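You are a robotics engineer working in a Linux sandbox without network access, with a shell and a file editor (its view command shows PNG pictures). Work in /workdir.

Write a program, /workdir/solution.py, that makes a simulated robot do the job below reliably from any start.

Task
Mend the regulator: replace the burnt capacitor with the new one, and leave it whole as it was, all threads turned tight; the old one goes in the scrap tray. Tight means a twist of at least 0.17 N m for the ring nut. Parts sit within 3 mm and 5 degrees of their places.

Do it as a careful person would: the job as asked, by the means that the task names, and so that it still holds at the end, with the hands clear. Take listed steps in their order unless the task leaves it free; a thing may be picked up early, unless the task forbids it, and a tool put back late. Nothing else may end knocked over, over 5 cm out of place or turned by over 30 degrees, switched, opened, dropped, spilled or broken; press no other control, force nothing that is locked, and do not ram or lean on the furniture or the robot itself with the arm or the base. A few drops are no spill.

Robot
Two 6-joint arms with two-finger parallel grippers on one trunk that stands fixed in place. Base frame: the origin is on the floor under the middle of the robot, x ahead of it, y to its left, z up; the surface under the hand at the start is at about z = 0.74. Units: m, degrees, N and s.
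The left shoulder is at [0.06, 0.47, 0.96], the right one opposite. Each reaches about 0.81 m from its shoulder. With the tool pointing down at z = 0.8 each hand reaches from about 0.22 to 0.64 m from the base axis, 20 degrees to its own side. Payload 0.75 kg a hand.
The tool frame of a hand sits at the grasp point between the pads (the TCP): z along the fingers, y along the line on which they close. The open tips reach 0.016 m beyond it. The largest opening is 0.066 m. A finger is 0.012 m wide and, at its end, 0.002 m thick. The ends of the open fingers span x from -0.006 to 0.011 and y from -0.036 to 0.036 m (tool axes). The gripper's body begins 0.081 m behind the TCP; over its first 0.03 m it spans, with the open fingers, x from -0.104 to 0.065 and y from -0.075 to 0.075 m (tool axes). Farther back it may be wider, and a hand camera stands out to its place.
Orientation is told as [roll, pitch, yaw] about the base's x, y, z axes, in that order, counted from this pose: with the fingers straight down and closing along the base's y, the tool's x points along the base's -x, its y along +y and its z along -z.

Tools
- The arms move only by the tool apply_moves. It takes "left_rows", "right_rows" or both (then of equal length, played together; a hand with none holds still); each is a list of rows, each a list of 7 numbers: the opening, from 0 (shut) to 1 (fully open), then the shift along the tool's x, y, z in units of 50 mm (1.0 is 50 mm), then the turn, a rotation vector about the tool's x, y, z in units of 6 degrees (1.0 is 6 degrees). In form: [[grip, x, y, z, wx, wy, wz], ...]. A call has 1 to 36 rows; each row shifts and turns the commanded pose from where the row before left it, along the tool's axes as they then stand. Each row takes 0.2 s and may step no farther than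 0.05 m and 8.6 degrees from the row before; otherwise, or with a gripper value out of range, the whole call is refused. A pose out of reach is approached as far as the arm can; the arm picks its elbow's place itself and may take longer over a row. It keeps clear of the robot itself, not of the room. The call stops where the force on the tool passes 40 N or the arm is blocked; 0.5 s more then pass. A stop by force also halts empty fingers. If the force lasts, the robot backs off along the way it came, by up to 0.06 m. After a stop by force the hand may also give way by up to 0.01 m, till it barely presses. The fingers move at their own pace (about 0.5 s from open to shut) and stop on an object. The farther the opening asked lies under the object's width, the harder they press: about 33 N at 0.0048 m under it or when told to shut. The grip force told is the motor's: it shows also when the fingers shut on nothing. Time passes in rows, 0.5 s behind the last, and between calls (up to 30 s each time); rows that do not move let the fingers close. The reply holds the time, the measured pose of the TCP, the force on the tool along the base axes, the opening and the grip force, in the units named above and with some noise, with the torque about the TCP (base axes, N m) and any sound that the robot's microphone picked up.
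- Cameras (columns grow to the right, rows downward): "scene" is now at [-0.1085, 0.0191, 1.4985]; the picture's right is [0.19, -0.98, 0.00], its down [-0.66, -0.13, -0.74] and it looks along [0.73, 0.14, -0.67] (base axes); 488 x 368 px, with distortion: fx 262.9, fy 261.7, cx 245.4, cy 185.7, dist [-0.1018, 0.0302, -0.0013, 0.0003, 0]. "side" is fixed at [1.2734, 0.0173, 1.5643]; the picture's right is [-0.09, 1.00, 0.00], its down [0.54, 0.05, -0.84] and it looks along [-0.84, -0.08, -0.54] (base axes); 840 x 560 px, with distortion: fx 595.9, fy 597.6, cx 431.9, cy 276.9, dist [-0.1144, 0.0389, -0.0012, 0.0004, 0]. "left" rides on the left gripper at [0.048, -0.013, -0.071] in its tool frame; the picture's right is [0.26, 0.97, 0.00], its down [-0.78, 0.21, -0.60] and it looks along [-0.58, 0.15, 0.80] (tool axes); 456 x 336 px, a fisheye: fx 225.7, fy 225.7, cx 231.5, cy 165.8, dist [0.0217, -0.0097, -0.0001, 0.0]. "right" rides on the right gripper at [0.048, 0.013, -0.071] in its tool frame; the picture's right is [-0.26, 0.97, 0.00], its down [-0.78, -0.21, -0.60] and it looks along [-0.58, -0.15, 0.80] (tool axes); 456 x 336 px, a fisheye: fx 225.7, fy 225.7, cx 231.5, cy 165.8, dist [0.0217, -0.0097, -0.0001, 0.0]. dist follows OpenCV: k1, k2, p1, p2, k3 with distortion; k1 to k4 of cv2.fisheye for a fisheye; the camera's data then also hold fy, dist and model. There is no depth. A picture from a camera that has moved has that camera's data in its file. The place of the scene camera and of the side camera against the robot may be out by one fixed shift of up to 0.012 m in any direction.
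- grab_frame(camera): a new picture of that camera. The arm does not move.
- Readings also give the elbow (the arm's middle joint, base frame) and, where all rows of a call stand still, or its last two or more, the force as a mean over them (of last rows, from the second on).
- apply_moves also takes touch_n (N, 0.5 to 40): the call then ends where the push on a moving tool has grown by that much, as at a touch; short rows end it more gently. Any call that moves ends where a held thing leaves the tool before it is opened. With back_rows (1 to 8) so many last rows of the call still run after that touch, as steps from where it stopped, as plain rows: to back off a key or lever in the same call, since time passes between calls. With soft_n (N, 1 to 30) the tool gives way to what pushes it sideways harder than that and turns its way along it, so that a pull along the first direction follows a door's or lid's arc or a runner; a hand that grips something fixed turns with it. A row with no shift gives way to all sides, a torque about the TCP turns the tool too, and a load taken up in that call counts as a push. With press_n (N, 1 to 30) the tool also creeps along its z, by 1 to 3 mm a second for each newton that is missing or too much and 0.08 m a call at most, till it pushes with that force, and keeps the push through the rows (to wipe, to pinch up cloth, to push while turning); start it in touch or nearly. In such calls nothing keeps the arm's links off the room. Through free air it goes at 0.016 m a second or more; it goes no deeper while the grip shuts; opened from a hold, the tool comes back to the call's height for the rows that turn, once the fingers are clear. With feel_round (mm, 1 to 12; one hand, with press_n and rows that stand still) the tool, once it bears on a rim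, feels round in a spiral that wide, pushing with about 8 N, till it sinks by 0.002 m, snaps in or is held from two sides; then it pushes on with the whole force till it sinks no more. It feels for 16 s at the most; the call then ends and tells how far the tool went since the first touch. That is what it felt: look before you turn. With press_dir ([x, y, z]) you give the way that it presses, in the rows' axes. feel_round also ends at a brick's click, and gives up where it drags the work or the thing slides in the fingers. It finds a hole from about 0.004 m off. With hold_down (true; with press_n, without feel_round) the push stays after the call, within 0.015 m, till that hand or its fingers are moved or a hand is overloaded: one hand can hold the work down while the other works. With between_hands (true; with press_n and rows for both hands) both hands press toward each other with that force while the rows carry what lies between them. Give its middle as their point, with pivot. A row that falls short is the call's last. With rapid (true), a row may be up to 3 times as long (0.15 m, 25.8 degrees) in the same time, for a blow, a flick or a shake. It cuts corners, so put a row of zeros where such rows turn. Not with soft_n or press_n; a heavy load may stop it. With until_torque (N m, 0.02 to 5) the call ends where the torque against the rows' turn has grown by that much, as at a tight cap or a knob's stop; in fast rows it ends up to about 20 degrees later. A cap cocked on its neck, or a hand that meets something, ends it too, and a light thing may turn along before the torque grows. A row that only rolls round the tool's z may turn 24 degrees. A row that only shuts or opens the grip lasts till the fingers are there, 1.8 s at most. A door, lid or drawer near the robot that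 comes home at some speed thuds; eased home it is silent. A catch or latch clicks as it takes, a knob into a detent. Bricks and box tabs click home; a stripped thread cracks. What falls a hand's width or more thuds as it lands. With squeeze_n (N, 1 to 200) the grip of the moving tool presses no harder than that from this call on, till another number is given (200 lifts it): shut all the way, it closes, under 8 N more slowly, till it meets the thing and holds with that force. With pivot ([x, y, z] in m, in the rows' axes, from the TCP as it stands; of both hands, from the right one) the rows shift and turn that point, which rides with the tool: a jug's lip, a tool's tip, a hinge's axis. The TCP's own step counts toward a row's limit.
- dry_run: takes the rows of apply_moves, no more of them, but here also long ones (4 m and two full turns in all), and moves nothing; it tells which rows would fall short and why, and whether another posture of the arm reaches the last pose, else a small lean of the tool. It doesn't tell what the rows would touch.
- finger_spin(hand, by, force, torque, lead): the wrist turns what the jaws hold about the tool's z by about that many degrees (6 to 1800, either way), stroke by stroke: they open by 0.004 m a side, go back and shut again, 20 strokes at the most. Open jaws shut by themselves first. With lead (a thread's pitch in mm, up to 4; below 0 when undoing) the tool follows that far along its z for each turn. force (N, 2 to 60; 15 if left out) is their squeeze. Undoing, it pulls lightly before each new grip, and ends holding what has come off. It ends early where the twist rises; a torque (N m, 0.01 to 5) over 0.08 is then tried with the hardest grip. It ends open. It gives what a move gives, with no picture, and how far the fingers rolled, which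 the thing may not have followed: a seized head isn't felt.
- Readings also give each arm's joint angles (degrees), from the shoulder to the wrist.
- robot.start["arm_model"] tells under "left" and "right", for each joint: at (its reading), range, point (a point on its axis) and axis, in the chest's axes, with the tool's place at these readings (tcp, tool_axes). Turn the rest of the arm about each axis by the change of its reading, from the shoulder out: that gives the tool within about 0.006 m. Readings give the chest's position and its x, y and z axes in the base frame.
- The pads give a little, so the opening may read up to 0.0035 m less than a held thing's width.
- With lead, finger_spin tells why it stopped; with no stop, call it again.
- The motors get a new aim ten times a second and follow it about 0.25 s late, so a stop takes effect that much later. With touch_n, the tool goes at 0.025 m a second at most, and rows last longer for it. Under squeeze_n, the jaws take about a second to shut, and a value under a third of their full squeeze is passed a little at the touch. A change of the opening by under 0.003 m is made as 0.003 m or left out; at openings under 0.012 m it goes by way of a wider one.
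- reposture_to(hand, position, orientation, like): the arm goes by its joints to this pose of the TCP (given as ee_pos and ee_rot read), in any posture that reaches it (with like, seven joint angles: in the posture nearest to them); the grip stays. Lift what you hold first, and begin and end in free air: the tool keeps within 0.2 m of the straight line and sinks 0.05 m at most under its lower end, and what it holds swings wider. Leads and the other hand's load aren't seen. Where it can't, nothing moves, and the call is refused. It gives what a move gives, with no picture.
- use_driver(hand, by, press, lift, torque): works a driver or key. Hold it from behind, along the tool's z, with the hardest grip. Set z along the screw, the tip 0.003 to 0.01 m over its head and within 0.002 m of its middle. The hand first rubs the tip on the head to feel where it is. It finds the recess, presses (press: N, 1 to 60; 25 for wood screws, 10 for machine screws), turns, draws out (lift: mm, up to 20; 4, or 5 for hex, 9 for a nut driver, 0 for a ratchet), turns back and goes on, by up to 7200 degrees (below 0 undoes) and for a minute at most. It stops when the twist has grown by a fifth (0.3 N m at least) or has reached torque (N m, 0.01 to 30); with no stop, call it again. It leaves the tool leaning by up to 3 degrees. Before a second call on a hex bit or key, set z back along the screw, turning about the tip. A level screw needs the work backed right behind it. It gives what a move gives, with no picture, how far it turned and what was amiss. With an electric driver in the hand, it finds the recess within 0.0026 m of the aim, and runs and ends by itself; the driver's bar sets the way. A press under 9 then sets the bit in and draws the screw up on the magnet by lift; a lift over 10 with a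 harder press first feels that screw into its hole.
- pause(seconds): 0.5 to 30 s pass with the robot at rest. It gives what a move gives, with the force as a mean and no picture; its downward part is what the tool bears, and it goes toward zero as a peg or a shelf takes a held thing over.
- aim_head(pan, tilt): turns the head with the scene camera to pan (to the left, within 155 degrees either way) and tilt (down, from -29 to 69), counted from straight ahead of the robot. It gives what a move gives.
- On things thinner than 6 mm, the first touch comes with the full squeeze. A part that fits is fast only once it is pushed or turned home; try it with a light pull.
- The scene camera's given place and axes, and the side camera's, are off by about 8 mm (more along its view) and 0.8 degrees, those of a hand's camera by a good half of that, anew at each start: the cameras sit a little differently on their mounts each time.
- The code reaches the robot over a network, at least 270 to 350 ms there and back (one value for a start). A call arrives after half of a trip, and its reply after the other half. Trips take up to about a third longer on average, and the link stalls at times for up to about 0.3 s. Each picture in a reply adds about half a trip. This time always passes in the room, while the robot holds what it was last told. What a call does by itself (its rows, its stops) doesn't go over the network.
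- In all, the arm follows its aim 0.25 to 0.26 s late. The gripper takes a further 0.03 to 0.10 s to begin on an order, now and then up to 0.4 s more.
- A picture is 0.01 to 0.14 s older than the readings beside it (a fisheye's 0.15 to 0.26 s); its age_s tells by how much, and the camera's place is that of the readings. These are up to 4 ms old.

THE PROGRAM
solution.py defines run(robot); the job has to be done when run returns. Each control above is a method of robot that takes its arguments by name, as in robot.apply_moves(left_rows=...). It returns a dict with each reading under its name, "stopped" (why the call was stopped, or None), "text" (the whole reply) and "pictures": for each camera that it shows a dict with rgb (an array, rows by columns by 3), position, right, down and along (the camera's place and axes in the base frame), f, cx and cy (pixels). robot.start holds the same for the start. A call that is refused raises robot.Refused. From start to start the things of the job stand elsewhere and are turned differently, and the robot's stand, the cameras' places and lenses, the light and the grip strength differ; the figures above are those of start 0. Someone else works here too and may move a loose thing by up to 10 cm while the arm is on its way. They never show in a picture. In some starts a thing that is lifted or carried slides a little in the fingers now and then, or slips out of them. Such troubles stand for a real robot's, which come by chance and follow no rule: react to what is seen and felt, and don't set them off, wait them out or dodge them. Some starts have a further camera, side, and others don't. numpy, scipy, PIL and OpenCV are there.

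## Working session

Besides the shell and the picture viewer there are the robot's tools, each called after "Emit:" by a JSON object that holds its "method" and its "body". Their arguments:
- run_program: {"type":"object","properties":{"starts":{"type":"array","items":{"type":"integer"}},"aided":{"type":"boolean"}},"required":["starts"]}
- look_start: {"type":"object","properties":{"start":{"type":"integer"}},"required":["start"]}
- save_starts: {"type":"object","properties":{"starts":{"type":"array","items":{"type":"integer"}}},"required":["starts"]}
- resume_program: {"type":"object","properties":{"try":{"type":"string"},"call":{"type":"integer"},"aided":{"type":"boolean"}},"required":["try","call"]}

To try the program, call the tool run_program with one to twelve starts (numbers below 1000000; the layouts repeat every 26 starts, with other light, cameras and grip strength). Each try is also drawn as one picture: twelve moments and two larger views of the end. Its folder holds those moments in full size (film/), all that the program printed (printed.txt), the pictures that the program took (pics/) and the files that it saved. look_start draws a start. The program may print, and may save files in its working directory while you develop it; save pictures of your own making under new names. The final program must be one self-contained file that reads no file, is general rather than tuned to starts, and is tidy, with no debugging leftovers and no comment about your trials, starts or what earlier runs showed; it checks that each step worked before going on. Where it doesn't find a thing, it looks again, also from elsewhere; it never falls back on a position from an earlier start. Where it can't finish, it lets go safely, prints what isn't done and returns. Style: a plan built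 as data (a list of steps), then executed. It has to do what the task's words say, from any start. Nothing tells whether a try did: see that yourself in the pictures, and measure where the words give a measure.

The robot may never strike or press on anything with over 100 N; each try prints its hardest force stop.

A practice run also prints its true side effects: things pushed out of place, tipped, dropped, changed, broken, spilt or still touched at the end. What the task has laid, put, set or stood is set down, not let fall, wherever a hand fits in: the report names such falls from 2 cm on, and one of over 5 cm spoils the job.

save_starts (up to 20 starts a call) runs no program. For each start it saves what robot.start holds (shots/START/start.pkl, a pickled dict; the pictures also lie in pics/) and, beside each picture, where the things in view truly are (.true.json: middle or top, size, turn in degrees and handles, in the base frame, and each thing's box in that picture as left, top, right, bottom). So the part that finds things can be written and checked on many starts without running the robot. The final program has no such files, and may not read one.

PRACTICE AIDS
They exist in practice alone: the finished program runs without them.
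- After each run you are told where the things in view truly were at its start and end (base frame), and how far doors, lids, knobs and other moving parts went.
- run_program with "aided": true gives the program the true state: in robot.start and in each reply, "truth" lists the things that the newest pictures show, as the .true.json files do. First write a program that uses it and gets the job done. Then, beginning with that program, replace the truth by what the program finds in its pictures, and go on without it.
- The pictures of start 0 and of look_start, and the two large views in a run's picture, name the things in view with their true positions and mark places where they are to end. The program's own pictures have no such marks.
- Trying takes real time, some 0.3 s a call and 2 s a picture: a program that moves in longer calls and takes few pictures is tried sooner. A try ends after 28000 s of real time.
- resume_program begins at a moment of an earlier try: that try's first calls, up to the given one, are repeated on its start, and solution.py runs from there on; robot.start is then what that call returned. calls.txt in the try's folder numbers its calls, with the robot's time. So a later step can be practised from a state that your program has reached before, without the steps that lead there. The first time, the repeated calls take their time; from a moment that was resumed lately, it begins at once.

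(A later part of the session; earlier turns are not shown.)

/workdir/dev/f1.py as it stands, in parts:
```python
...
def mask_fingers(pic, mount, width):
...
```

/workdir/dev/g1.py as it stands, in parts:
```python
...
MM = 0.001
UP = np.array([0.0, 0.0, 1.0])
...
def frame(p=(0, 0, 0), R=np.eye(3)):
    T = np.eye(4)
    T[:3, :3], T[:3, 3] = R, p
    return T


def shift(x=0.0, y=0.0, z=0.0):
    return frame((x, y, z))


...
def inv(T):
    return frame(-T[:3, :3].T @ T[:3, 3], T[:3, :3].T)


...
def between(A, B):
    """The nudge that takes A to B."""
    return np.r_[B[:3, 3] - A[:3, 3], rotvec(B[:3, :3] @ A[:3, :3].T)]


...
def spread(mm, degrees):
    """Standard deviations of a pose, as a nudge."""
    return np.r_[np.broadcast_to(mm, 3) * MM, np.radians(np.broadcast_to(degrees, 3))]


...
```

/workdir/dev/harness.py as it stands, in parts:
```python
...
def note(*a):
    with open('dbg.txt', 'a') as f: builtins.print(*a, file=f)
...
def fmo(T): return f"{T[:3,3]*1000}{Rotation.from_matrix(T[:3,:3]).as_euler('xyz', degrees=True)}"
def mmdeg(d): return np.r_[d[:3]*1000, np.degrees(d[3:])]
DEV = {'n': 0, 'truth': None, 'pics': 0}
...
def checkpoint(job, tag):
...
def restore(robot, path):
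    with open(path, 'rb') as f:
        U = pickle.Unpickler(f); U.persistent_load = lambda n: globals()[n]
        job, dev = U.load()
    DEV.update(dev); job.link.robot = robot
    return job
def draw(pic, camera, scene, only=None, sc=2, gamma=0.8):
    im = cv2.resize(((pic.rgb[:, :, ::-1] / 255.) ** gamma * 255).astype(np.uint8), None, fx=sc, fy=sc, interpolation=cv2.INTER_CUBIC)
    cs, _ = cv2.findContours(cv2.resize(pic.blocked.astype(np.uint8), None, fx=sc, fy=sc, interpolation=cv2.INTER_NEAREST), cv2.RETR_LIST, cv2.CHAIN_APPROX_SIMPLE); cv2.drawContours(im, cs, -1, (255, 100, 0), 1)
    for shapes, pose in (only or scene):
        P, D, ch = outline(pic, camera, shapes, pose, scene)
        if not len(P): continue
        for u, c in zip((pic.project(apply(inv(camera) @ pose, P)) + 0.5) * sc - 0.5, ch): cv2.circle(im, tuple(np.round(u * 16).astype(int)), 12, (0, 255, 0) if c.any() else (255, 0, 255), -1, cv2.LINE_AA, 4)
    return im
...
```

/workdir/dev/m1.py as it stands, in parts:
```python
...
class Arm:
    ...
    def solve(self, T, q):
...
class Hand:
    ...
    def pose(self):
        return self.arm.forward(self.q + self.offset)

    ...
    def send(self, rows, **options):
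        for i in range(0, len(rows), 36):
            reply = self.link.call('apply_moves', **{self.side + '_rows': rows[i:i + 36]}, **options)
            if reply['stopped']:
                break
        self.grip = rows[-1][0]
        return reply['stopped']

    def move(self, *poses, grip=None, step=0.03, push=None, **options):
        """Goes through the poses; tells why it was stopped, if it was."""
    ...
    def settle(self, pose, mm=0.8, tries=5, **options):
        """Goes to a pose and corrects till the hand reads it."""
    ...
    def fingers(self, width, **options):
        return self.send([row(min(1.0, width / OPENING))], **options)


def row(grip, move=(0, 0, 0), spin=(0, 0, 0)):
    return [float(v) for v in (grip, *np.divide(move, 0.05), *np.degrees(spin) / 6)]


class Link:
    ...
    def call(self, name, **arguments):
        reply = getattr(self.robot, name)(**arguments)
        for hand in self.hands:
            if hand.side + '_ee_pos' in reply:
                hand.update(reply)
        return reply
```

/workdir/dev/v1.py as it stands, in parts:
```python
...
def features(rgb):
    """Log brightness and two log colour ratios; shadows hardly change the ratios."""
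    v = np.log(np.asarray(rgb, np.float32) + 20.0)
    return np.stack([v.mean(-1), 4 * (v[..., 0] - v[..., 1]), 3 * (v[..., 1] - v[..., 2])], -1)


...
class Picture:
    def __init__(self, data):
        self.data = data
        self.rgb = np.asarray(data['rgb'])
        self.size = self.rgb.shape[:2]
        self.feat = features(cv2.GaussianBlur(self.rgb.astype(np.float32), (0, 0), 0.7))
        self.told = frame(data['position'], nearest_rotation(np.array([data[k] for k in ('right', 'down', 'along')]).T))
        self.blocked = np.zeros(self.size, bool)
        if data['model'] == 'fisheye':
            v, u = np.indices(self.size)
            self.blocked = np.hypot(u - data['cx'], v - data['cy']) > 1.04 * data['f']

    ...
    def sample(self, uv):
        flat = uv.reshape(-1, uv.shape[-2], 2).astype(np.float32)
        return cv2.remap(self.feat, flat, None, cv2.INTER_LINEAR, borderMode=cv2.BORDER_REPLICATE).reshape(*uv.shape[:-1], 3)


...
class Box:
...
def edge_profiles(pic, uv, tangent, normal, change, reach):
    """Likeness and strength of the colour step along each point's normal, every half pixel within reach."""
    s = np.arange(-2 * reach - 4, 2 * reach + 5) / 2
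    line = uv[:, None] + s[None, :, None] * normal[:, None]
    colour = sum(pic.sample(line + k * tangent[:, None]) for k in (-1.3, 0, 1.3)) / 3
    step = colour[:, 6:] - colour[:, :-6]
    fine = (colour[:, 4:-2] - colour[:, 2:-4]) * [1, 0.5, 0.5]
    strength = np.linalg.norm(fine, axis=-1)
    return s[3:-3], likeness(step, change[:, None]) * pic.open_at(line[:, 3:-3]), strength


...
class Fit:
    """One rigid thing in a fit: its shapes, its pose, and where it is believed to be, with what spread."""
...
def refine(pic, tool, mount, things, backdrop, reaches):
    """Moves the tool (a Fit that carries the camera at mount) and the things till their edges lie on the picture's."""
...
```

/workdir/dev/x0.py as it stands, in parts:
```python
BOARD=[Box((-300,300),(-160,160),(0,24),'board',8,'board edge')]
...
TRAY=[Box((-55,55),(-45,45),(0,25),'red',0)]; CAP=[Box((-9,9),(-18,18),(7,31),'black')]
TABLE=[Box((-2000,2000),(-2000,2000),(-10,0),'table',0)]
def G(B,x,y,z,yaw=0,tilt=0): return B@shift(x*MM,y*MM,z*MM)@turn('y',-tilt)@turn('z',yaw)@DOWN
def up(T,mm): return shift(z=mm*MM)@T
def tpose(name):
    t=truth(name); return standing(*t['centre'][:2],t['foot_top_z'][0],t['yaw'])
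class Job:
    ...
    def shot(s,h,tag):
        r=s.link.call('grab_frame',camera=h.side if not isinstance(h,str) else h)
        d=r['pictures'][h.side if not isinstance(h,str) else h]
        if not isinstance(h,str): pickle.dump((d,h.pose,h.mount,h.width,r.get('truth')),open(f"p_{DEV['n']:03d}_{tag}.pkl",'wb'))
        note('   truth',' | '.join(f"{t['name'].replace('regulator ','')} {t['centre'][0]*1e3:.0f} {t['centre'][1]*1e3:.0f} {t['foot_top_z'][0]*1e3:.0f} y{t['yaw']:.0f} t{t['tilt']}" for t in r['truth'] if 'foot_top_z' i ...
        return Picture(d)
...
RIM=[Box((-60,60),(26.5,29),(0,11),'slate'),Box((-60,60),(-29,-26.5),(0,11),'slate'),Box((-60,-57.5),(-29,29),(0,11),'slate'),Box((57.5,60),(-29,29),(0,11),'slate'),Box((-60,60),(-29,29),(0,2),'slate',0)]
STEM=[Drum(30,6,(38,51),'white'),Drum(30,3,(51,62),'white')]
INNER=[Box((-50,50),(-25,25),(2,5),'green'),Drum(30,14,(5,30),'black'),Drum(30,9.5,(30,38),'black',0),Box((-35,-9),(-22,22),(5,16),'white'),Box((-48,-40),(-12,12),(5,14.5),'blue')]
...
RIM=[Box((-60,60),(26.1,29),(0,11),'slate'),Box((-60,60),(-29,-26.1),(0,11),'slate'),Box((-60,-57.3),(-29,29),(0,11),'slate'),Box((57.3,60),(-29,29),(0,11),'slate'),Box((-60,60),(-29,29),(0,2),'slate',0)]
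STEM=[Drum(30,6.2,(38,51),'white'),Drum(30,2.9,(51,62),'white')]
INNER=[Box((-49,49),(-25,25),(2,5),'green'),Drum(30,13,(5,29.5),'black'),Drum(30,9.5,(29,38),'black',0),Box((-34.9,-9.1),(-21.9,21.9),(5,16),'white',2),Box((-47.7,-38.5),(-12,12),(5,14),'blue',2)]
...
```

```bash
cd /workdir; cat dev/f1.py dev/m1.py
```

```text
# ---------------------------------------------------------------- the fingers in a hand's own camera

# Corners of a finger in the tool's axes (mm), y counted from its pad: far edge, tip, near edge.
FINGER_LINES = [((-21.1, 5.6, -40.0), (-0.9, 0.0, 16.0), 24), ((-0.9, 0.0, 16.0), (8.7, 0.1, 16.1), 5),
                ((8.7, 2.1, 16.3), (15.1, 15.3, -15.0), 14)]
FINGER_HULLS = [
    [(-0.9, 0, 16), (8.7, 0, 16.2), (8.7, 2.1, 16.3), (-29, 7, -60), (-29, 22, -60), (15.5, 3.2, -17), (15.5, 16, -17),
     (15.5, 7, -54), (15.5, 20, -54)],
    [(16 + 9 * np.cos(a), y, -39 + 9 * np.sin(a)) for a in np.arange(12) * np.pi / 6 for y in (4, 23.5)]
    + [(x, y, -66) for x in (-20, 22) for y in (7, 25)],
]


def finger_edges(width):
    P, D = [], []
    for side in (-1, 1):
        for a, b, n in FINGER_LINES:
            a, b = np.array(a) * MM, np.array(b) * MM
            margin = min(0.25, 2 * MM / np.linalg.norm(b - a))
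            P.append((a + np.linspace(margin, 1 - margin, n)[:, None] * (b - a) + [0, width / 2, 0]) * [1, side, 1])
            D.append(np.tile(unit(b - a) * [1, side, 1] * side, (n, 1)))
    return np.vstack(P), np.vstack(D)


def mask_fingers(pic, mount, width):
    mask = np.zeros(pic.size, np.uint8)
    t = np.linspace(0, 1, 6)[:, None, None, None]
    for side in (-1, 1):
        for hull in FINGER_HULLS:
            corners = (np.array(hull) * MM + [0, width / 2, 0]) * [1, side, 1]
            points = (corners[None, :, None] * t + corners[None, None, :] * (1 - t)).reshape(-1, 3)
            cv2.fillConvexPoly(mask, cv2.convexHull(np.round(pic.project(apply(inv(mount), points))).astype(np.int32)), 1)
    pic.blocked = pic.blocked | (cv2.dilate(mask, np.ones((5, 5), np.uint8)) > 0)


def fit_mount(pic, nominal, width):
    """Where the camera sits on the tool, from the outlines of the dark fingers. Also gives the share that matched."""
    P, D = finger_edges(width)
    value = cv2.GaussianBlur(pic.rgb.max(2).astype(np.float32), (0, 0), 0.7)
    weight, mount, rows = spread(4.5, 0.4) ** -2.0, nominal, np.arange(len(P))
    for reach in (36, 20, 10, 5, 3):
        uv, _, normal = image_edges(pic, inv(mount), P, D)
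        s = np.arange(-reach - 3, reach + 3.01, 0.25)
        line = uv[:, None] - s[None, :, None] * normal[:, None]
        profile = map_coordinates(value, [line[..., 1], line[..., 0]], order=1, mode='nearest')
        rise = profile[:, 8:] - profile[:, :-8]
        inside = np.pad(profile, ((0, 0), (8, 0)), mode='edge')[:, :rise.shape[1]]
        score = rise * np.clip((100 - inside) / 30, 0.01, 1)
        i = np.clip(score.argmax(1), 2, rise.shape[1] - 3)
        a, b, c = rise[rows, i - 2], rise[rows, i], rise[rows, i + 2]
        offset = s[i + 4] + 0.5 * np.clip(0.5 * (a - c) / np.minimum(a - 2 * b + c, -1e-9), -1, 1)
        target, like = uv - offset[:, None] * normal, np.clip(score[rows, i] / 25, 0, 1)
        for soften in (4, 2, 1, 1):
            uv = pic.project(apply(inv(mount), P))
            miss = ((target - uv) * normal).sum(1)
            J = np.stack([((pic.project(apply(inv(nudged(mount, 1e-5 * e)), P)) - uv) * normal).sum(1) / 1e-5 for e in np.eye(6)], 1)
            w = like / (1 + (miss / (0.12 * reach * soften)) ** 2) / (0.15 * reach) ** 2
            mount = nudged(mount, np.linalg.solve(J.T @ (J * w[:, None]) + np.diag(weight), J.T @ (w * miss) + weight * between(mount, nominal)))
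    return mount, float((like * (abs(miss) < 0.8)).mean())


# ---------------------------------------------------------------- arms

JOINTS = [0, 1, 3, 4, 5, 6]
WRIST = 0.2
OPENING = 0.066
GIVE = np.radians([0.3, 0.32, 0.28, 0.4, 0.4, 0.0])
DRAG = np.radians([[-0.04, -1.07, -0.38, -0.04, -0.1, 0.0], [0.04, 0.59, 0.35, 0.04, 0.1, 0.0]])


class Arm:
    """The kinematics of one arm."""

    def __init__(self, start, side):
        model = start['arm_model'][side]
        chest = frame(start['chest position'], nearest_rotation(np.array(start['chest axes']).T))
        self.at, self.range = np.radians(model['at'])[JOINTS], np.radians(model['range'])[JOINTS]
        self.points = apply(chest, np.array(model['point'])[JOINTS])
        self.axes = unit(np.array(model['axis'])[JOINTS]) @ chest[:3, :3].T
        self.tool = chest @ frame(model['tcp'], nearest_rotation(np.array(model['tool_axes']).T))
        self.shoulder = self.points[1]

    def chain(self, q):
        """The tool's pose and its Jacobian."""
        R, t, axes, points = np.eye(3), np.zeros(3), np.empty((6, 3)), np.empty((6, 3))
        for j in range(6):
            axes[j], points[j] = R @ self.axes[j], R @ self.points[j] + t
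            R = R @ cv2.Rodrigues(self.axes[j] * (q[j] - self.at[j]))[0]
            t = points[j] - R @ self.points[j]
        T = frame(t, R) @ self.tool
        return T, np.vstack([np.cross(axes, T[:3, 3] - points).T, axes.T])

    def forward(self, q):
        return self.chain(q)[0]

    def solve(self, T, q):
        for _ in range(25):
            now, J = self.chain(q)
            miss = between(now, T)
            if abs(miss).max() < 2e-6:
                break
            step = np.linalg.solve(J.T @ J + 1e-5 * np.eye(6), J.T @ miss)
            q = q + step * min(1.0, 0.3 / abs(step).max())
        return q

    def stretch(self, T):
        """How far the wrist is from the shoulder with the tool at T."""
        return np.linalg.norm(apply(T, [0, 0, -WRIST]) - self.shoulder)


def line(A, B, step, degrees=5.5):
    """Poses on the straight way from A to B, without A."""
    dist, angle = gap(A, B)
    n = max(1, int(np.ceil(max(dist / step, angle / degrees))))
    return [nudged(A, between(A, B) * (i + 1) / n) for i in range(n)]


class Hand:
    """Moves one hand to true poses, making up for the joints' friction and for the offsets that its camera finds."""

    def __init__(self, link, start, side):
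        self.link, self.side, self.arm = link, side, Arm(start, side)
        self.offset, self.drag, self.grip = np.zeros(6), DRAG.copy(), 1.0
        self.update(start)

    def update(self, reply):
        value = lambda name: np.array(reply[f'{self.side}_{name}'], float)
        self.read = frame(value('ee_pos'), Rotation.from_euler('xyz', value('ee_rot'), degrees=True).as_matrix()) @ DOWN
        self.q = self.arm.solve(self.read, np.radians(value('joint angles'))[JOINTS])
        self.force, self.torque = value('wrist_force'), value('ft_torque')
        self.width, self.squeeze = float(value('width')), float(value('grasp_force'))

    @property
    def pose(self):
        return self.arm.forward(self.q + self.offset)

    def lead(self):
        """How far each joint's aim lies beyond the joint, judged by its motor's torque."""
        T, J = self.arm.chain(self.q)
        lever = J[:3, :3].T - np.cross(J[3:, :3].T, WRIST * T[:3, 2])
        return -GIVE * np.r_[lever @ self.force, J[3:, 3:].T @ self.torque]

    def rows(self, path, grip, push):
        """Rows that take the hand along a path of true poses and end with a push, and each joint's last travel."""
        q, lead = self.q, self.lead()
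        aims, travel = [self.arm.forward(q + lead)], np.zeros(6)
        for i, pose in enumerate(path):
            step = self.arm.solve(pose, q + self.offset) - self.offset - q
            travel = np.where(step * travel > 0, travel + step, step)
            lead = lead + (np.where(step > 0, self.drag[1], self.drag[0]) - lead) * np.minimum(0.85, abs(travel) / np.radians(0.15))
            if i == 0:
                aims += line(aims[-1], self.arm.forward(q + lead), 0.04)
            q = q + step
            aims += line(aims[-1], self.arm.forward(q + lead), 0.048, 8.0)
        if push is not None:
            strain = GIVE * (self.arm.chain(q)[1][:3].T @ push)
            lead = lead + (np.where(strain > 0, self.drag[1], self.drag[0]) - lead) * np.minimum(1, abs(strain) / np.radians(0.3))
            aims += line(aims[-1], self.arm.forward(q + lead + strain), 0.005)
        steps = [inv(a) @ b for a, b in zip(aims, aims[1:])]
        return [row(grip, s[:3, 3], rotvec(s[:3, :3])) for s in steps], travel

    def send(self, rows, **options):
        for i in range(0, len(rows), 36):
            reply = self.link.call('apply_moves', **{self.side + '_rows': rows[i:i + 36]}, **options)
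            if reply['stopped']:
                break
        self.grip = rows[-1][0]
        return reply['stopped']

    def move(self, *poses, grip=None, step=0.03, push=None, **options):
        """Goes through the poses; tells why it was stopped, if it was."""
        path = [self.pose]
        for pose in poses:
            path += line(path[-1], pose, step)
        rows, travel = self.rows(path[1:], self.grip if grip is None else grip, push)
        stopped = self.send(rows + [row(rows[-1][0])] * 2, **options)
        if not stopped and not options and push is None:
            seen = np.clip(self.lead(), DRAG[0] - np.radians(0.5), DRAG[1] + np.radians(0.5))
            for k, moved in enumerate((travel < -np.radians(1), travel > np.radians(1))):
                self.drag[k, 1:3] += 0.5 * (moved * (seen - self.drag[k]))[1:3]
        return stopped

    def settle(self, pose, mm=0.8, tries=5, **options):
        """Goes to a pose and corrects till the hand reads it."""
        for _ in range(tries):
            stopped = self.move(pose, **options)
            dist, angle = gap(self.pose, pose)
            if stopped or (dist < mm * MM and angle < 0.6 * mm):
                break
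        return stopped

    def roll(self, degrees, step=20.0, **options):
        """Rolls about the tool's own axis, clockwise as seen from the wrist."""
        n = int(np.ceil(abs(degrees) / step))
        return self.send([row(self.grip, spin=(0, 0, np.radians(degrees) / n))] * n, **options)

    def fingers(self, width, **options):
        return self.send([row(min(1.0, width / OPENING))], **options)


def row(grip, move=(0, 0, 0), spin=(0, 0, 0)):
    return [float(v) for v in (grip, *np.divide(move, 0.05), *np.degrees(spin) / 6)]


class Link:
    """Passes calls to the robot and their readings to the hands."""

    def __init__(self, robot):
        self.robot = robot
        self.hands = [Hand(self, robot.start, side) for side in ('left', 'right')]

    def call(self, name, **arguments):
        reply = getattr(self.robot, name)(**arguments)
        for hand in self.hands:
            if hand.side + '_ee_pos' in reply:
                hand.update(reply)
        return reply
```

```bash
cd /workdir; cat dev/harness.py dev/x0.py dev/x1.py dev/mk.sh dev/f.sh dev/mont.py
```

```text
# ================================================================ DEV HARNESS
import builtins, pickle, time, os, traceback
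np.set_printoptions(suppress=True, linewidth=220, precision=1)
def note(*a):
    with open('dbg.txt', 'a') as f: builtins.print(*a, file=f)
def rpy(T): return Rotation.from_matrix((T @ DOWN)[:3, :3]).as_euler('xyz', degrees=True)
def fmt(T): return f'{T[:3,3]*1000}{rpy(T)}'
def fmo(T): return f"{T[:3,3]*1000}{Rotation.from_matrix(T[:3,:3]).as_euler('xyz', degrees=True)}"
def mmdeg(d): return np.r_[d[:3]*1000, np.degrees(d[3:])]
DEV = {'n': 0, 'truth': None, 'pics': 0}
_call = Link.call
def call(self, name, **a):
    r = _call(self, name, **a); DEV['n'] += 1
    if r.get('truth'): DEV['truth'] = r['truth']
    s = f"#{DEV['n']} {name[:6]} t={r.get('time_s')}"
    for h in self.hands:
        if (h.side + '_rows' in a or a.get('hand') == h.side) and name != 'dry_run':
            s += f" {h.side[0].upper()}{len(a.get(h.side + '_rows', []))} {fmt(h.pose)} F{h.force} T{np.round(h.torque*100).astype(int)} w{h.width*1000:.1f} g{h.squeeze:.0f}"
    s += ' ' + ' '.join(f'{k}={np.round(v,2) if not isinstance(v,str) else v}' for k, v in a.items() if 'rows' not in k)
    extra = [l for l in r['text'].split('\n') if l.strip() and not l.startswith(('left_', 'right_', 'time_s', 'chest', 'head', 'left joints', 'right joints'))]
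    note(s, ('STOP ' + str(r['stopped'])[:100]) if r.get('stopped') else '', extra if extra and name != 'grab_frame' else '')
    return r
Link.call = call
def truth(name): return [t for t in DEV['truth'] if t['name'] == name and 'centre' in t][0]
def checkpoint(job, tag):
    robot, job.link.robot = job.link.robot, None
    def plain(o):
        return o
    with open(f"ck_{DEV['n']:03d}_{tag}.pkl", 'wb') as f:
        P = pickle.Pickler(f); P.persistent_id = lambda o: o.__name__ if isinstance(o, type) and globals().get(o.__name__) is o and o.__module__ == __name__ else None
        P.dump((job, DEV))
    job.link.robot = robot
    note(f"== checkpoint {DEV['n']} {tag}")
def restore(robot, path):
    with open(path, 'rb') as f:
        U = pickle.Unpickler(f); U.persistent_load = lambda n: globals()[n]
        job, dev = U.load()
    DEV.update(dev); job.link.robot = robot
    return job
def draw(pic, camera, scene, only=None, sc=2, gamma=0.8):
    im = cv2.resize(((pic.rgb[:, :, ::-1] / 255.) ** gamma * 255).astype(np.uint8), None, fx=sc, fy=sc, interpolation=cv2.INTER_CUBIC)
    cs, _ = cv2.findContours(cv2.resize(pic.blocked.astype(np.uint8), None, fx=sc, fy=sc, interpolation=cv2.INTER_NEAREST), cv2.RETR_LIST, cv2.CHAIN_APPROX_SIMPLE); cv2.drawContours(im, cs, -1, (255, 100, 0), 1)
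    for shapes, pose in (only or scene):
        P, D, ch = outline(pic, camera, shapes, pose, scene)
        if not len(P): continue
        for u, c in zip((pic.project(apply(inv(camera) @ pose, P)) + 0.5) * sc - 0.5, ch): cv2.circle(im, tuple(np.round(u * 16).astype(int)), 12, (0, 255, 0) if c.any() else (255, 0, 255), -1, cv2.LINE_AA, 4)
    return im
def grid(ims, cols=2, out='/workdir/v/a.png'):
    ims = list(ims); h = max(i.shape[0] for i in ims); w = max(i.shape[1] for i in ims)
    ims = [cv2.copyMakeBorder(i, 0, h - i.shape[0], 0, w - i.shape[1], 0) for i in ims]
    while len(ims) % cols: ims.append(np.zeros_like(ims[0]))
    cv2.imwrite(out, np.vstack([np.hstack(ims[i:i + cols]) for i in range(0, len(ims), cols)]))
BOARD=[Box((-300,300),(-160,160),(0,24),'board',8,'board edge')]
BASE=[Box((-60,60),(-29,29),(0,11),'slate')]
COVER=[Box((-60,60),(-29,29),(11,42),'cream')]; NUT=[Drum(30,12.5,(42,51),'brass')]; KNOB=[Drum(30,14.7,(53,68.5),'black')]
TRAY=[Box((-55,55),(-45,45),(0,25),'red',0)]; CAP=[Box((-9,9),(-18,18),(7,31),'black')]
TABLE=[Box((-2000,2000),(-2000,2000),(-10,0),'table',0)]
def G(B,x,y,z,yaw=0,tilt=0): return B@shift(x*MM,y*MM,z*MM)@turn('y',-tilt)@turn('z',yaw)@DOWN
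def up(T,mm): return shift(z=mm*MM)@T
def tpose(name):
    t=truth(name); return standing(*t['centre'][:2],t['foot_top_z'][0],t['yaw'])
class Job:
    def __init__(s, robot):
        s.link=Link(robot); s.L,s.R=s.link.hands; DEV['truth']=robot.start['truth']
        for h in s.link.hands:
            pic=Picture(robot.start['pictures'][h.side]); h.mount,sc=fit_mount(pic,inv(h.read)@pic.told,OPENING); note('mount',sc); h.looked=False
        s.board=tpose('brown job board'); s.B=tpose('regulator base'); s.tray=tpose('scrap tray'); s.cap=tpose('new capacitor'); s.reg=BASE+COVER+NUT+KNOB
    def shot(s,h,tag):
        r=s.link.call('grab_frame',camera=h.side if not isinstance(h,str) else h)
        d=r['pictures'][h.side if not isinstance(h,str) else h]
        if not isinstance(h,str): pickle.dump((d,h.pose,h.mount,h.width,r.get('truth')),open(f"p_{DEV['n']:03d}_{tag}.pkl",'wb'))
        note('   truth',' | '.join(f"{t['name'].replace('regulator ','')} {t['centre'][0]*1e3:.0f} {t['centre'][1]*1e3:.0f} {t['foot_top_z'][0]*1e3:.0f} y{t['yaw']:.0f} t{t['tilt']}" for t in r['truth'] if 'foot_top_z' in t and 'board' not in t['name'] and 'tray' not in t['name']))
        return Picture(d)
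    def look(s,h,tag='look'):
        pic=s.shot(h,tag); mask_fingers(pic,h.mount,h.width)
        s.B=tpose('regulator base')
        tool=Fit(None,h.pose,spread(3,1.2) if h.looked else spread(8,3)); z=spread(.3,.2)
        th=[Fit(BOARD,s.board,z),Fit(s.reg,s.B,z)]; bd=[(TRAY,s.tray),(TABLE,shift(z=.74))]
        refine(pic,tool,h.mount,th,bd,(12,8,5,3,2,2) if h.looked else (24,16,10,6,3,2,2)); h.looked=True
        h.offset=h.arm.solve(tool.pose,h.q+h.offset)-h.q
        note('   look',h.side,'true-read',mmdeg(between(h.read,h.pose)),'scores',np.round([t.score*10 for t in th]),'tool in B',fmt(inv(s.B)@h.pose))
        cv2.imwrite(f"l_{DEV['n']:03d}_{tag}.png",draw(pic,h.pose@h.mount,[(t.shapes,t.pose) for t in th]+bd))
W=standing(.32,-.02,.74,-90)
def carry(j):
    L,R=j.L,j.R
    R.move(shift(.30,-.28,.97)@DOWN)
    L.move(G(j.B,0,0,180,90,10),G(j.B,0,0,110,180,10)); j.look(L)
    L.settle(G(j.B,0,0,75,180,10),1.5); j.look(L)
    L.settle(G(j.B,0,0,34,180,10),1.0,step=0.015); L.fingers(0)
    T=L.pose; L.move(up(T,40),step=0.015); j.shot(L,'held'); grasp=inv(j.B)@T
    L.move(up(W@grasp,64),step=0.02); L.settle(up(W@grasp,15),2); L.move(up(W@grasp,-3),step=0.005); L.fingers(1)
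    L.move(G(W,0,0,100,180,10)); j.look(L)
SHAFT=[Drum(30,3,(51,62),'white')]
def hold(j,x,z=42,f=10,tilt=48):
    L=j.L; P=G(j.B,x,0,z,180,tilt)@shift(0,0,-0.016)@shift(0.001,0,0)
    L.move(up(L.pose,15),up(P,15),grip=0); L.move(up(P,5),step=0.005); L.move(P,push=np.array([0,0,-f]))
RIM=[Box((-60,60),(26.5,29),(0,11),'slate'),Box((-60,60),(-29,-26.5),(0,11),'slate'),Box((-60,-57.5),(-29,29),(0,11),'slate'),Box((57.5,60),(-29,29),(0,11),'slate'),Box((-60,60),(-29,29),(0,2),'slate',0)]
STEM=[Drum(30,6,(38,51),'white'),Drum(30,3,(51,62),'white')]
INNER=[Box((-50,50),(-25,25),(2,5),'green'),Drum(30,14,(5,30),'black'),Drum(30,9.5,(30,38),'black',0),Box((-35,-9),(-22,22),(5,16),'white'),Box((-48,-40),(-12,12),(5,14.5),'blue')]
OLD=[Box((-31,-13),(-18,18),(13,37),'brown')]
RIM=[Box((-60,60),(26.1,29),(0,11),'slate'),Box((-60,60),(-29,-26.1),(0,11),'slate'),Box((-60,-57.3),(-29,29),(0,11),'slate'),Box((57.3,60),(-29,29),(0,11),'slate'),Box((-60,60),(-29,29),(0,2),'slate',0)]
STEM=[Drum(30,6.2,(38,51),'white'),Drum(30,2.9,(51,62),'white')]
INNER=[Box((-49,49),(-25,25),(2,5),'green'),Drum(30,13,(5,29.5),'black'),Drum(30,9.5,(29,38),'black',0),Box((-34.9,-9.1),(-21.9,21.9),(5,16),'white',2),Box((-47.7,-38.5),(-12,12),(5,14),'blue',2)]
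CAP=[Box((-9,9),(-18,18),(6,31),'black',1.5)]
def look2(s,h,tag='look'):
    pic=s.shot(h,tag); mask_fingers(pic,h.mount,h.width); s.B=tpose('regulator base')
    bd=[(TRAY,s.tray),(TABLE,shift(z=.74))]
    if s.grasp is not None:
        c=Fit(CAP,h.pose@s.grasp,spread(2,2)); refine(pic,Fit(None,h.pose,spread(.001,.001)),h.mount,[c],[(s.reg,s.B)]+bd,(6,4,3,2,2)); s.grasp=inv(h.pose)@c.pose; bd.append((CAP,c.pose))
        note('   held',fmo(s.grasp),round(c.score,2),c.count,mmdeg(c.error))
    tool=Fit(None,h.pose,spread(3,1.2)); z=spread(.01,.01)
    th=[Fit(BOARD,s.board,z),Fit(s.reg,s.B,spread((2,2,.1),(.1,.1,2)))]
    if s.grasp is None: th.append(Fit(CAP,s.cap,spread((3,3,.1),(.1,.1,3))))
    refine(pic,tool,h.mount,th,bd,(10,6,4,3,2,2)); h.offset=h.arm.solve(tool.pose,h.q+h.offset)-h.q; s.B=th[1].pose
    if s.grasp is None: s.cap=th[2].pose
    else: bd[-1]=(CAP,h.pose@s.grasp)
    note('   look',h.side,'true-read',mmdeg(between(h.read,h.pose)),'scores',np.round([t.score*10 for t in th]),fmo(s.cap) if s.grasp is None else 'cap in B '+fmo(inv(s.B)@h.pose@s.grasp))
    cv2.imwrite(f"l_{DEV['n']:03d}_{tag}.png",draw(pic,h.pose@h.mount,[(t.shapes,t.pose) for t in th]+bd))
def run(robot):
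    j=restore(robot,'/workdir/runs/017_start0/ck_251_held.pkl'); L,R=j.L,j.R
    j.grasp=j.grasp@shift(z=0.003); g=j.grasp
    seat=lambda x=0,y=0,z=0: j.B@shift((-22+x)*MM,y*MM,(6+z)*MM)@inv(j.grasp)
    for x,y in ((2,1),(0,0)):
        note('== offset',x,y)
        R.settle(seat(x,y,9),0.8); note('   at',fmo(inv(j.B)@R.pose@j.grasp)); Rot=R.pose[:3,:3]
        if x: R.send([row(0)]*3,press_n=8,feel_round=4,press_dir=list(R.pose[:3,:3].T@-UP)); note('   at',fmo(inv(j.B)@R.pose@j.grasp)); j.shot(L,'in')
        for f in (3,8,13,18,23,28):
            R.move(frame((R.pose@g)[:3,3],Rot@g[:3,:3])@inv(g),push=np.array([0,0,-f])); note('   at',f,R.force,fmo(inv(j.B)@R.pose@j.grasp)); j.shot(L,'in')
        R.move(up(R.pose,20),step=0.002); j.shot(L,'out'); look2(j,R); j.grasp=g
cd /workdir/dev; cat g1.py v1.py f1.py m1.py harness.py "$@" > ../solution.py
sed 's/speed knob[^|]*|//; s/ring nut[^|]*|//; s/cover[^|]*|//; s/burnt[^|]*|//; s/| leaflet.*//; s/press_dir=[^]]*\]//; s/; the commanded[^[]*//' $1 | grep -E -v "grab_f|g[0-9][0-9]? *$" | cut -c1-300
import sys, cv2, numpy as np
# mont.py out scale cols files...
out, sc, cols = sys.argv[1], float(sys.argv[2]), int(sys.argv[3])
ims = []
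for f in sys.argv[4:]:
    im = cv2.resize(cv2.imread(f), None, fx=sc, fy=sc, interpolation=cv2.INTER_CUBIC if sc>1 else cv2.INTER_AREA)
    cv2.putText(im, f.split('/')[-1], (5, 14), 0, 0.5, (0,255,255), 1); ims.append(im)
h = max(i.shape[0] for i in ims); w = max(i.shape[1] for i in ims)
ims = [cv2.copyMakeBorder(i,0,h-i.shape[0],0,w-i.shape[1],0) for i in ims]
while len(ims) % cols: ims.append(np.zeros_like(ims[0]))
cv2.imwrite(out, np.vstack([np.hstack(ims[i:i+cols]) for i in range(0, len(ims), cols)]))
```

```bash
cd /workdir; ls runs; ls runs/009_start0 runs/018_start0 | head -80; python3 dev/mont.py v/a.png 1.3 2 start0/pics/000_scene.png start0/pics/000_right.png start0/pics/000_left.png start0/pics/000_side.png
```

```text
003_start0
004_start0
005_start0
006_start1
006_start6
006_start8
007_start0
007_start10
007_start4
007_start9
008_start0
009_start0
010_start0
011_start0
012_start0
013_start0
014_start0
015_start0
016_start0
017_start0
018_start0
runs/009_start0:
calls.txt
ck_024_carried.pkl
ck_031_hold.pkl
dbg.txt
film
film.png
l_003_look.png
l_006_look.png
l_024_look.png
l_026_look.png
l_029_look.png
l_033_look.png
p_003_look.pkl
p_006_look.pkl
p_014_held.pkl
p_024_look.pkl
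p_026_look.pkl
p_029_look.pkl
p_031_hold.pkl
p_033_look.pkl
pics
printed.txt
solution.py

runs/018_start0:
calls.txt
dbg.txt
film
film.png
l_272_look.png
l_292_look.png
p_257_in.pkl
p_259_in.pkl
p_261_in.pkl
p_263_in.pkl
p_265_in.pkl
p_267_in.pkl
p_269_in.pkl
p_271_out.pkl
p_272_look.pkl
p_279_in.pkl
p_281_in.pkl
p_283_in.pkl
p_285_in.pkl
p_287_in.pkl
p_289_in.pkl
p_291_out.pkl
p_292_look.pkl
pics
printed.txt
solution.py
```

View /workdir/v/a.png

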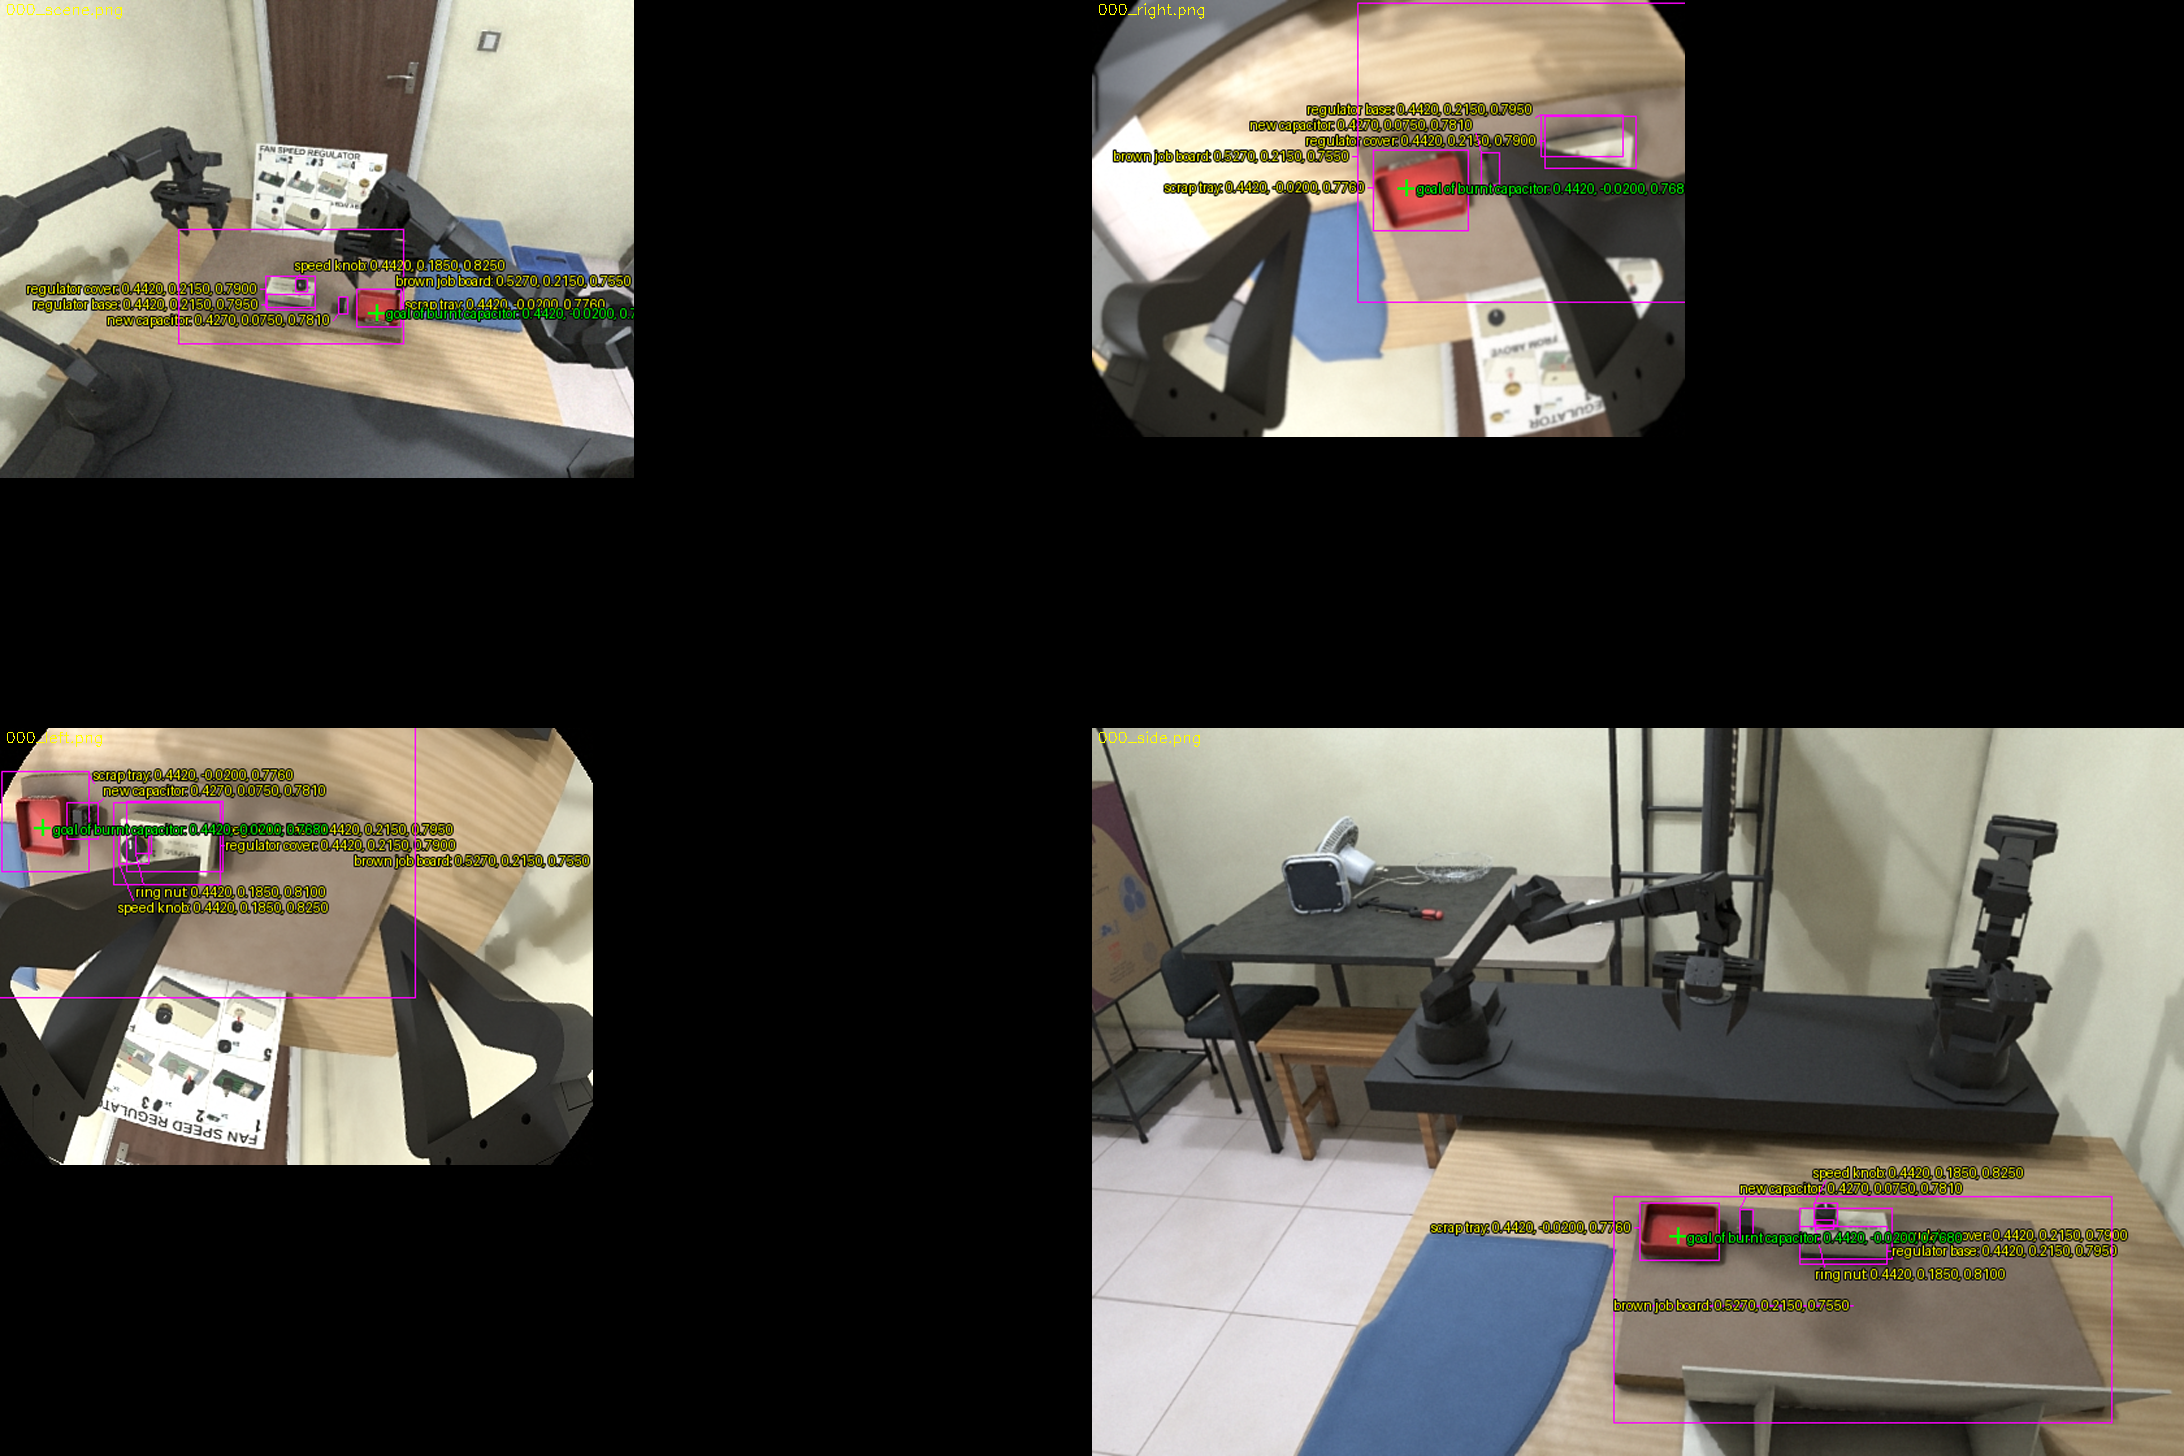

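```bash
cd /workdir; python3 - <<'E'
s=open('dev/v1.py').read()
s=s.replace("""        self.feat = features(cv2.GaussianBlur(self.rgb.astype(np.float32), (0, 0), 0.7))
""","""        self.smooth = cv2.GaussianBlur(self.rgb.astype(np.float32), (0, 0), 0.7)
""").replace("cv2.remap(self.feat,","cv2.remap(self.smooth,")
s=s.replace("""    step = colour[:, 6:] - colour[:, :-6]
    fine = (colour[:, 4:-2] - colour[:, 2:-4]) * [1, 0.5, 0.5]
    strength = np.linalg.norm(fine, axis=-1)
""","""    shade = features(colour)
    step = shade[:, 6:] - shade[:, :-6]
    strength = np.linalg.norm(colour[:, 4:-2] - colour[:, 2:-4], axis=-1)
""")
open('dev/v1.py','w').write(s)
E
cat > dev/x1.py <<'E'
def look3(s,h,items,tag='look'):
    pic=s.shot(h,tag); mask_fingers(pic,h.mount,h.width)
    bd=[(TRAY,s.tray),(TABLE,shift(z=.74))]
    tool=Fit(None,h.pose,spread(3,1.2)); z=spread(.01,.01)
    th=[Fit(BOARD,s.board,z)]+[Fit(sh,p,spread((3,3,.1),(.1,.1,3))) for sh,p in items]
    refine(pic,tool,h.mount,th,bd,(10,6,4,3,2,2)); h.offset=h.arm.solve(tool.pose,h.q+h.offset)-h.q
    note('   look',h.side,'true-read',mmdeg(between(h.read,h.pose)),'scores',np.round([t.score*10 for t in th]),[fmo(t.pose) for t in th[1:]])
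    cv2.imwrite(f"l_{DEV['n']:03d}_{tag}.png",draw(pic,h.pose@h.mount,[(t.shapes,t.pose) for t in th]+bd))
    return [t.pose for t in th[1:]]
def alltruth(j,h):
    r=j.link.call('grab_frame',camera=h if isinstance(h,str) else h.side)
    note('   TRUTH',' ; '.join(f"{t['name'].replace('regulator ','').upper()} {t['centre'][0]*1e3:.1f} {t['centre'][1]*1e3:.1f} {t['foot_top_z'][0]*1e3:.1f} y{t['yaw']:.0f} t{t['tilt']}" for t in r['truth'] if 'foot_top_z' in t and 'board' not in t['name'] and 'tray' not in t['name'] and 'leaf' not in t['name']))
def run(robot):
    j=restore(robot,'/workdir/runs/017_start0/ck_251_held.pkl'); L,R=j.L,j.R
    j.grasp=j.grasp@shift(z=0.003); g=j.grasp
    seat=lambda x=0,y=0,z=0: j.B@shift((-22+x)*MM,y*MM,(6+z)*MM)@inv(j.grasp)
    R.settle(seat(0,0,9),0.8)
    R.send([row(0)]*3,press_n=8,feel_round=4,press_dir=list(R.pose[:3,:3].T@-UP)); alltruth(j,L)
    R.move(R.pose); R.fingers(0.05); R.move(up(R.pose,35),step=0.01); alltruth(j,L)
    j.grasp=None
    j.B,=look3(j,R,[(RIM+INNER+STEM+[Box((-31,-13),(-18,18),(13,40),'black',1.5)],tpose('regulator base'))])
    P=G(j.B,-22,0,40,0,-35)@shift(0.004,0,-0.016)
    R.settle(up(P,12),1,grip=0)
    R.move(up(P,3),step=0.004)
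    for f in (2,5,8,12,16,20):
        R.move(frame(np.r_[P[:2,3],R.pose[2,3]],P[:3,:3]),push=np.array([0,0,-f])); alltruth(j,L)
    R.move(up(R.pose,40),step=0.01); alltruth(j,L); checkpoint(j,'seated')
E
sh dev/mk.sh x0.py x1.py; tail -3 runs/018_start0/calls.txt; cat runs/018_start0/printed.txt | tail
```

```text
290 497.0 s apply_moves
291 497.3 s grab_frame
292 497.8 s grab_frame
```

Emit:
{"method": "resume_program", "body": {"try": "017_start0", "call": 251, "aided": true}}

```text
start 0: the program ran to its end; ended at 474 s after 28 calls; force stops 0; side effects: regulator base was pushed out of place; regulator base is still touched; picture: runs/019_start0/film.png
truly, at the start (base frame, m): regulator cover middle [0.442, 0.215, 0.79], turned -90.0 degrees; new capacitor middle [0.427, 0.075, 0.781], turned -90.0 degrees; ring nut middle [0.442, 0.185, 0.81], turned -90.0 degrees; speed knob middle [0.442, 0.185, 0.825], turned -90.0 degrees; scrap tray top [0.442, -0.02, 0.768], turned -90.0 degrees; scrap tray middle [0.442, -0.02, 0.776], turned -90.0 degrees; regulator base middle [0.442, 0.215, 0.795], turned -90.0 degrees; brown job board middle [0.527, 0.215, 0.755], turned -90.0 degrees
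truly, at the end (base frame, m): regulator cover middle [0.362, -0.258, 0.755], turned -90.0 degrees; new capacitor middle [0.299, -0.01, 0.763], turned -84.0 degrees; ring nut middle [0.277, -0.225, 0.744], turned -103.0 degrees; speed knob middle [0.277, -0.174, 0.748], turned -91.0 degrees; burnt capacitor middle [0.441, -0.028, 0.777], turned -85.0 degrees; scrap tray top [0.442, -0.02, 0.768], turned -90.0 degrees; regulator base middle [0.302, -0.028, 0.771], turned -84.0 degrees; scrap tray middle [0.442, -0.02, 0.776], turned -90.0 degrees; brown job board middle [0.527, 0.215, 0.755], turned -90.0 degrees
```

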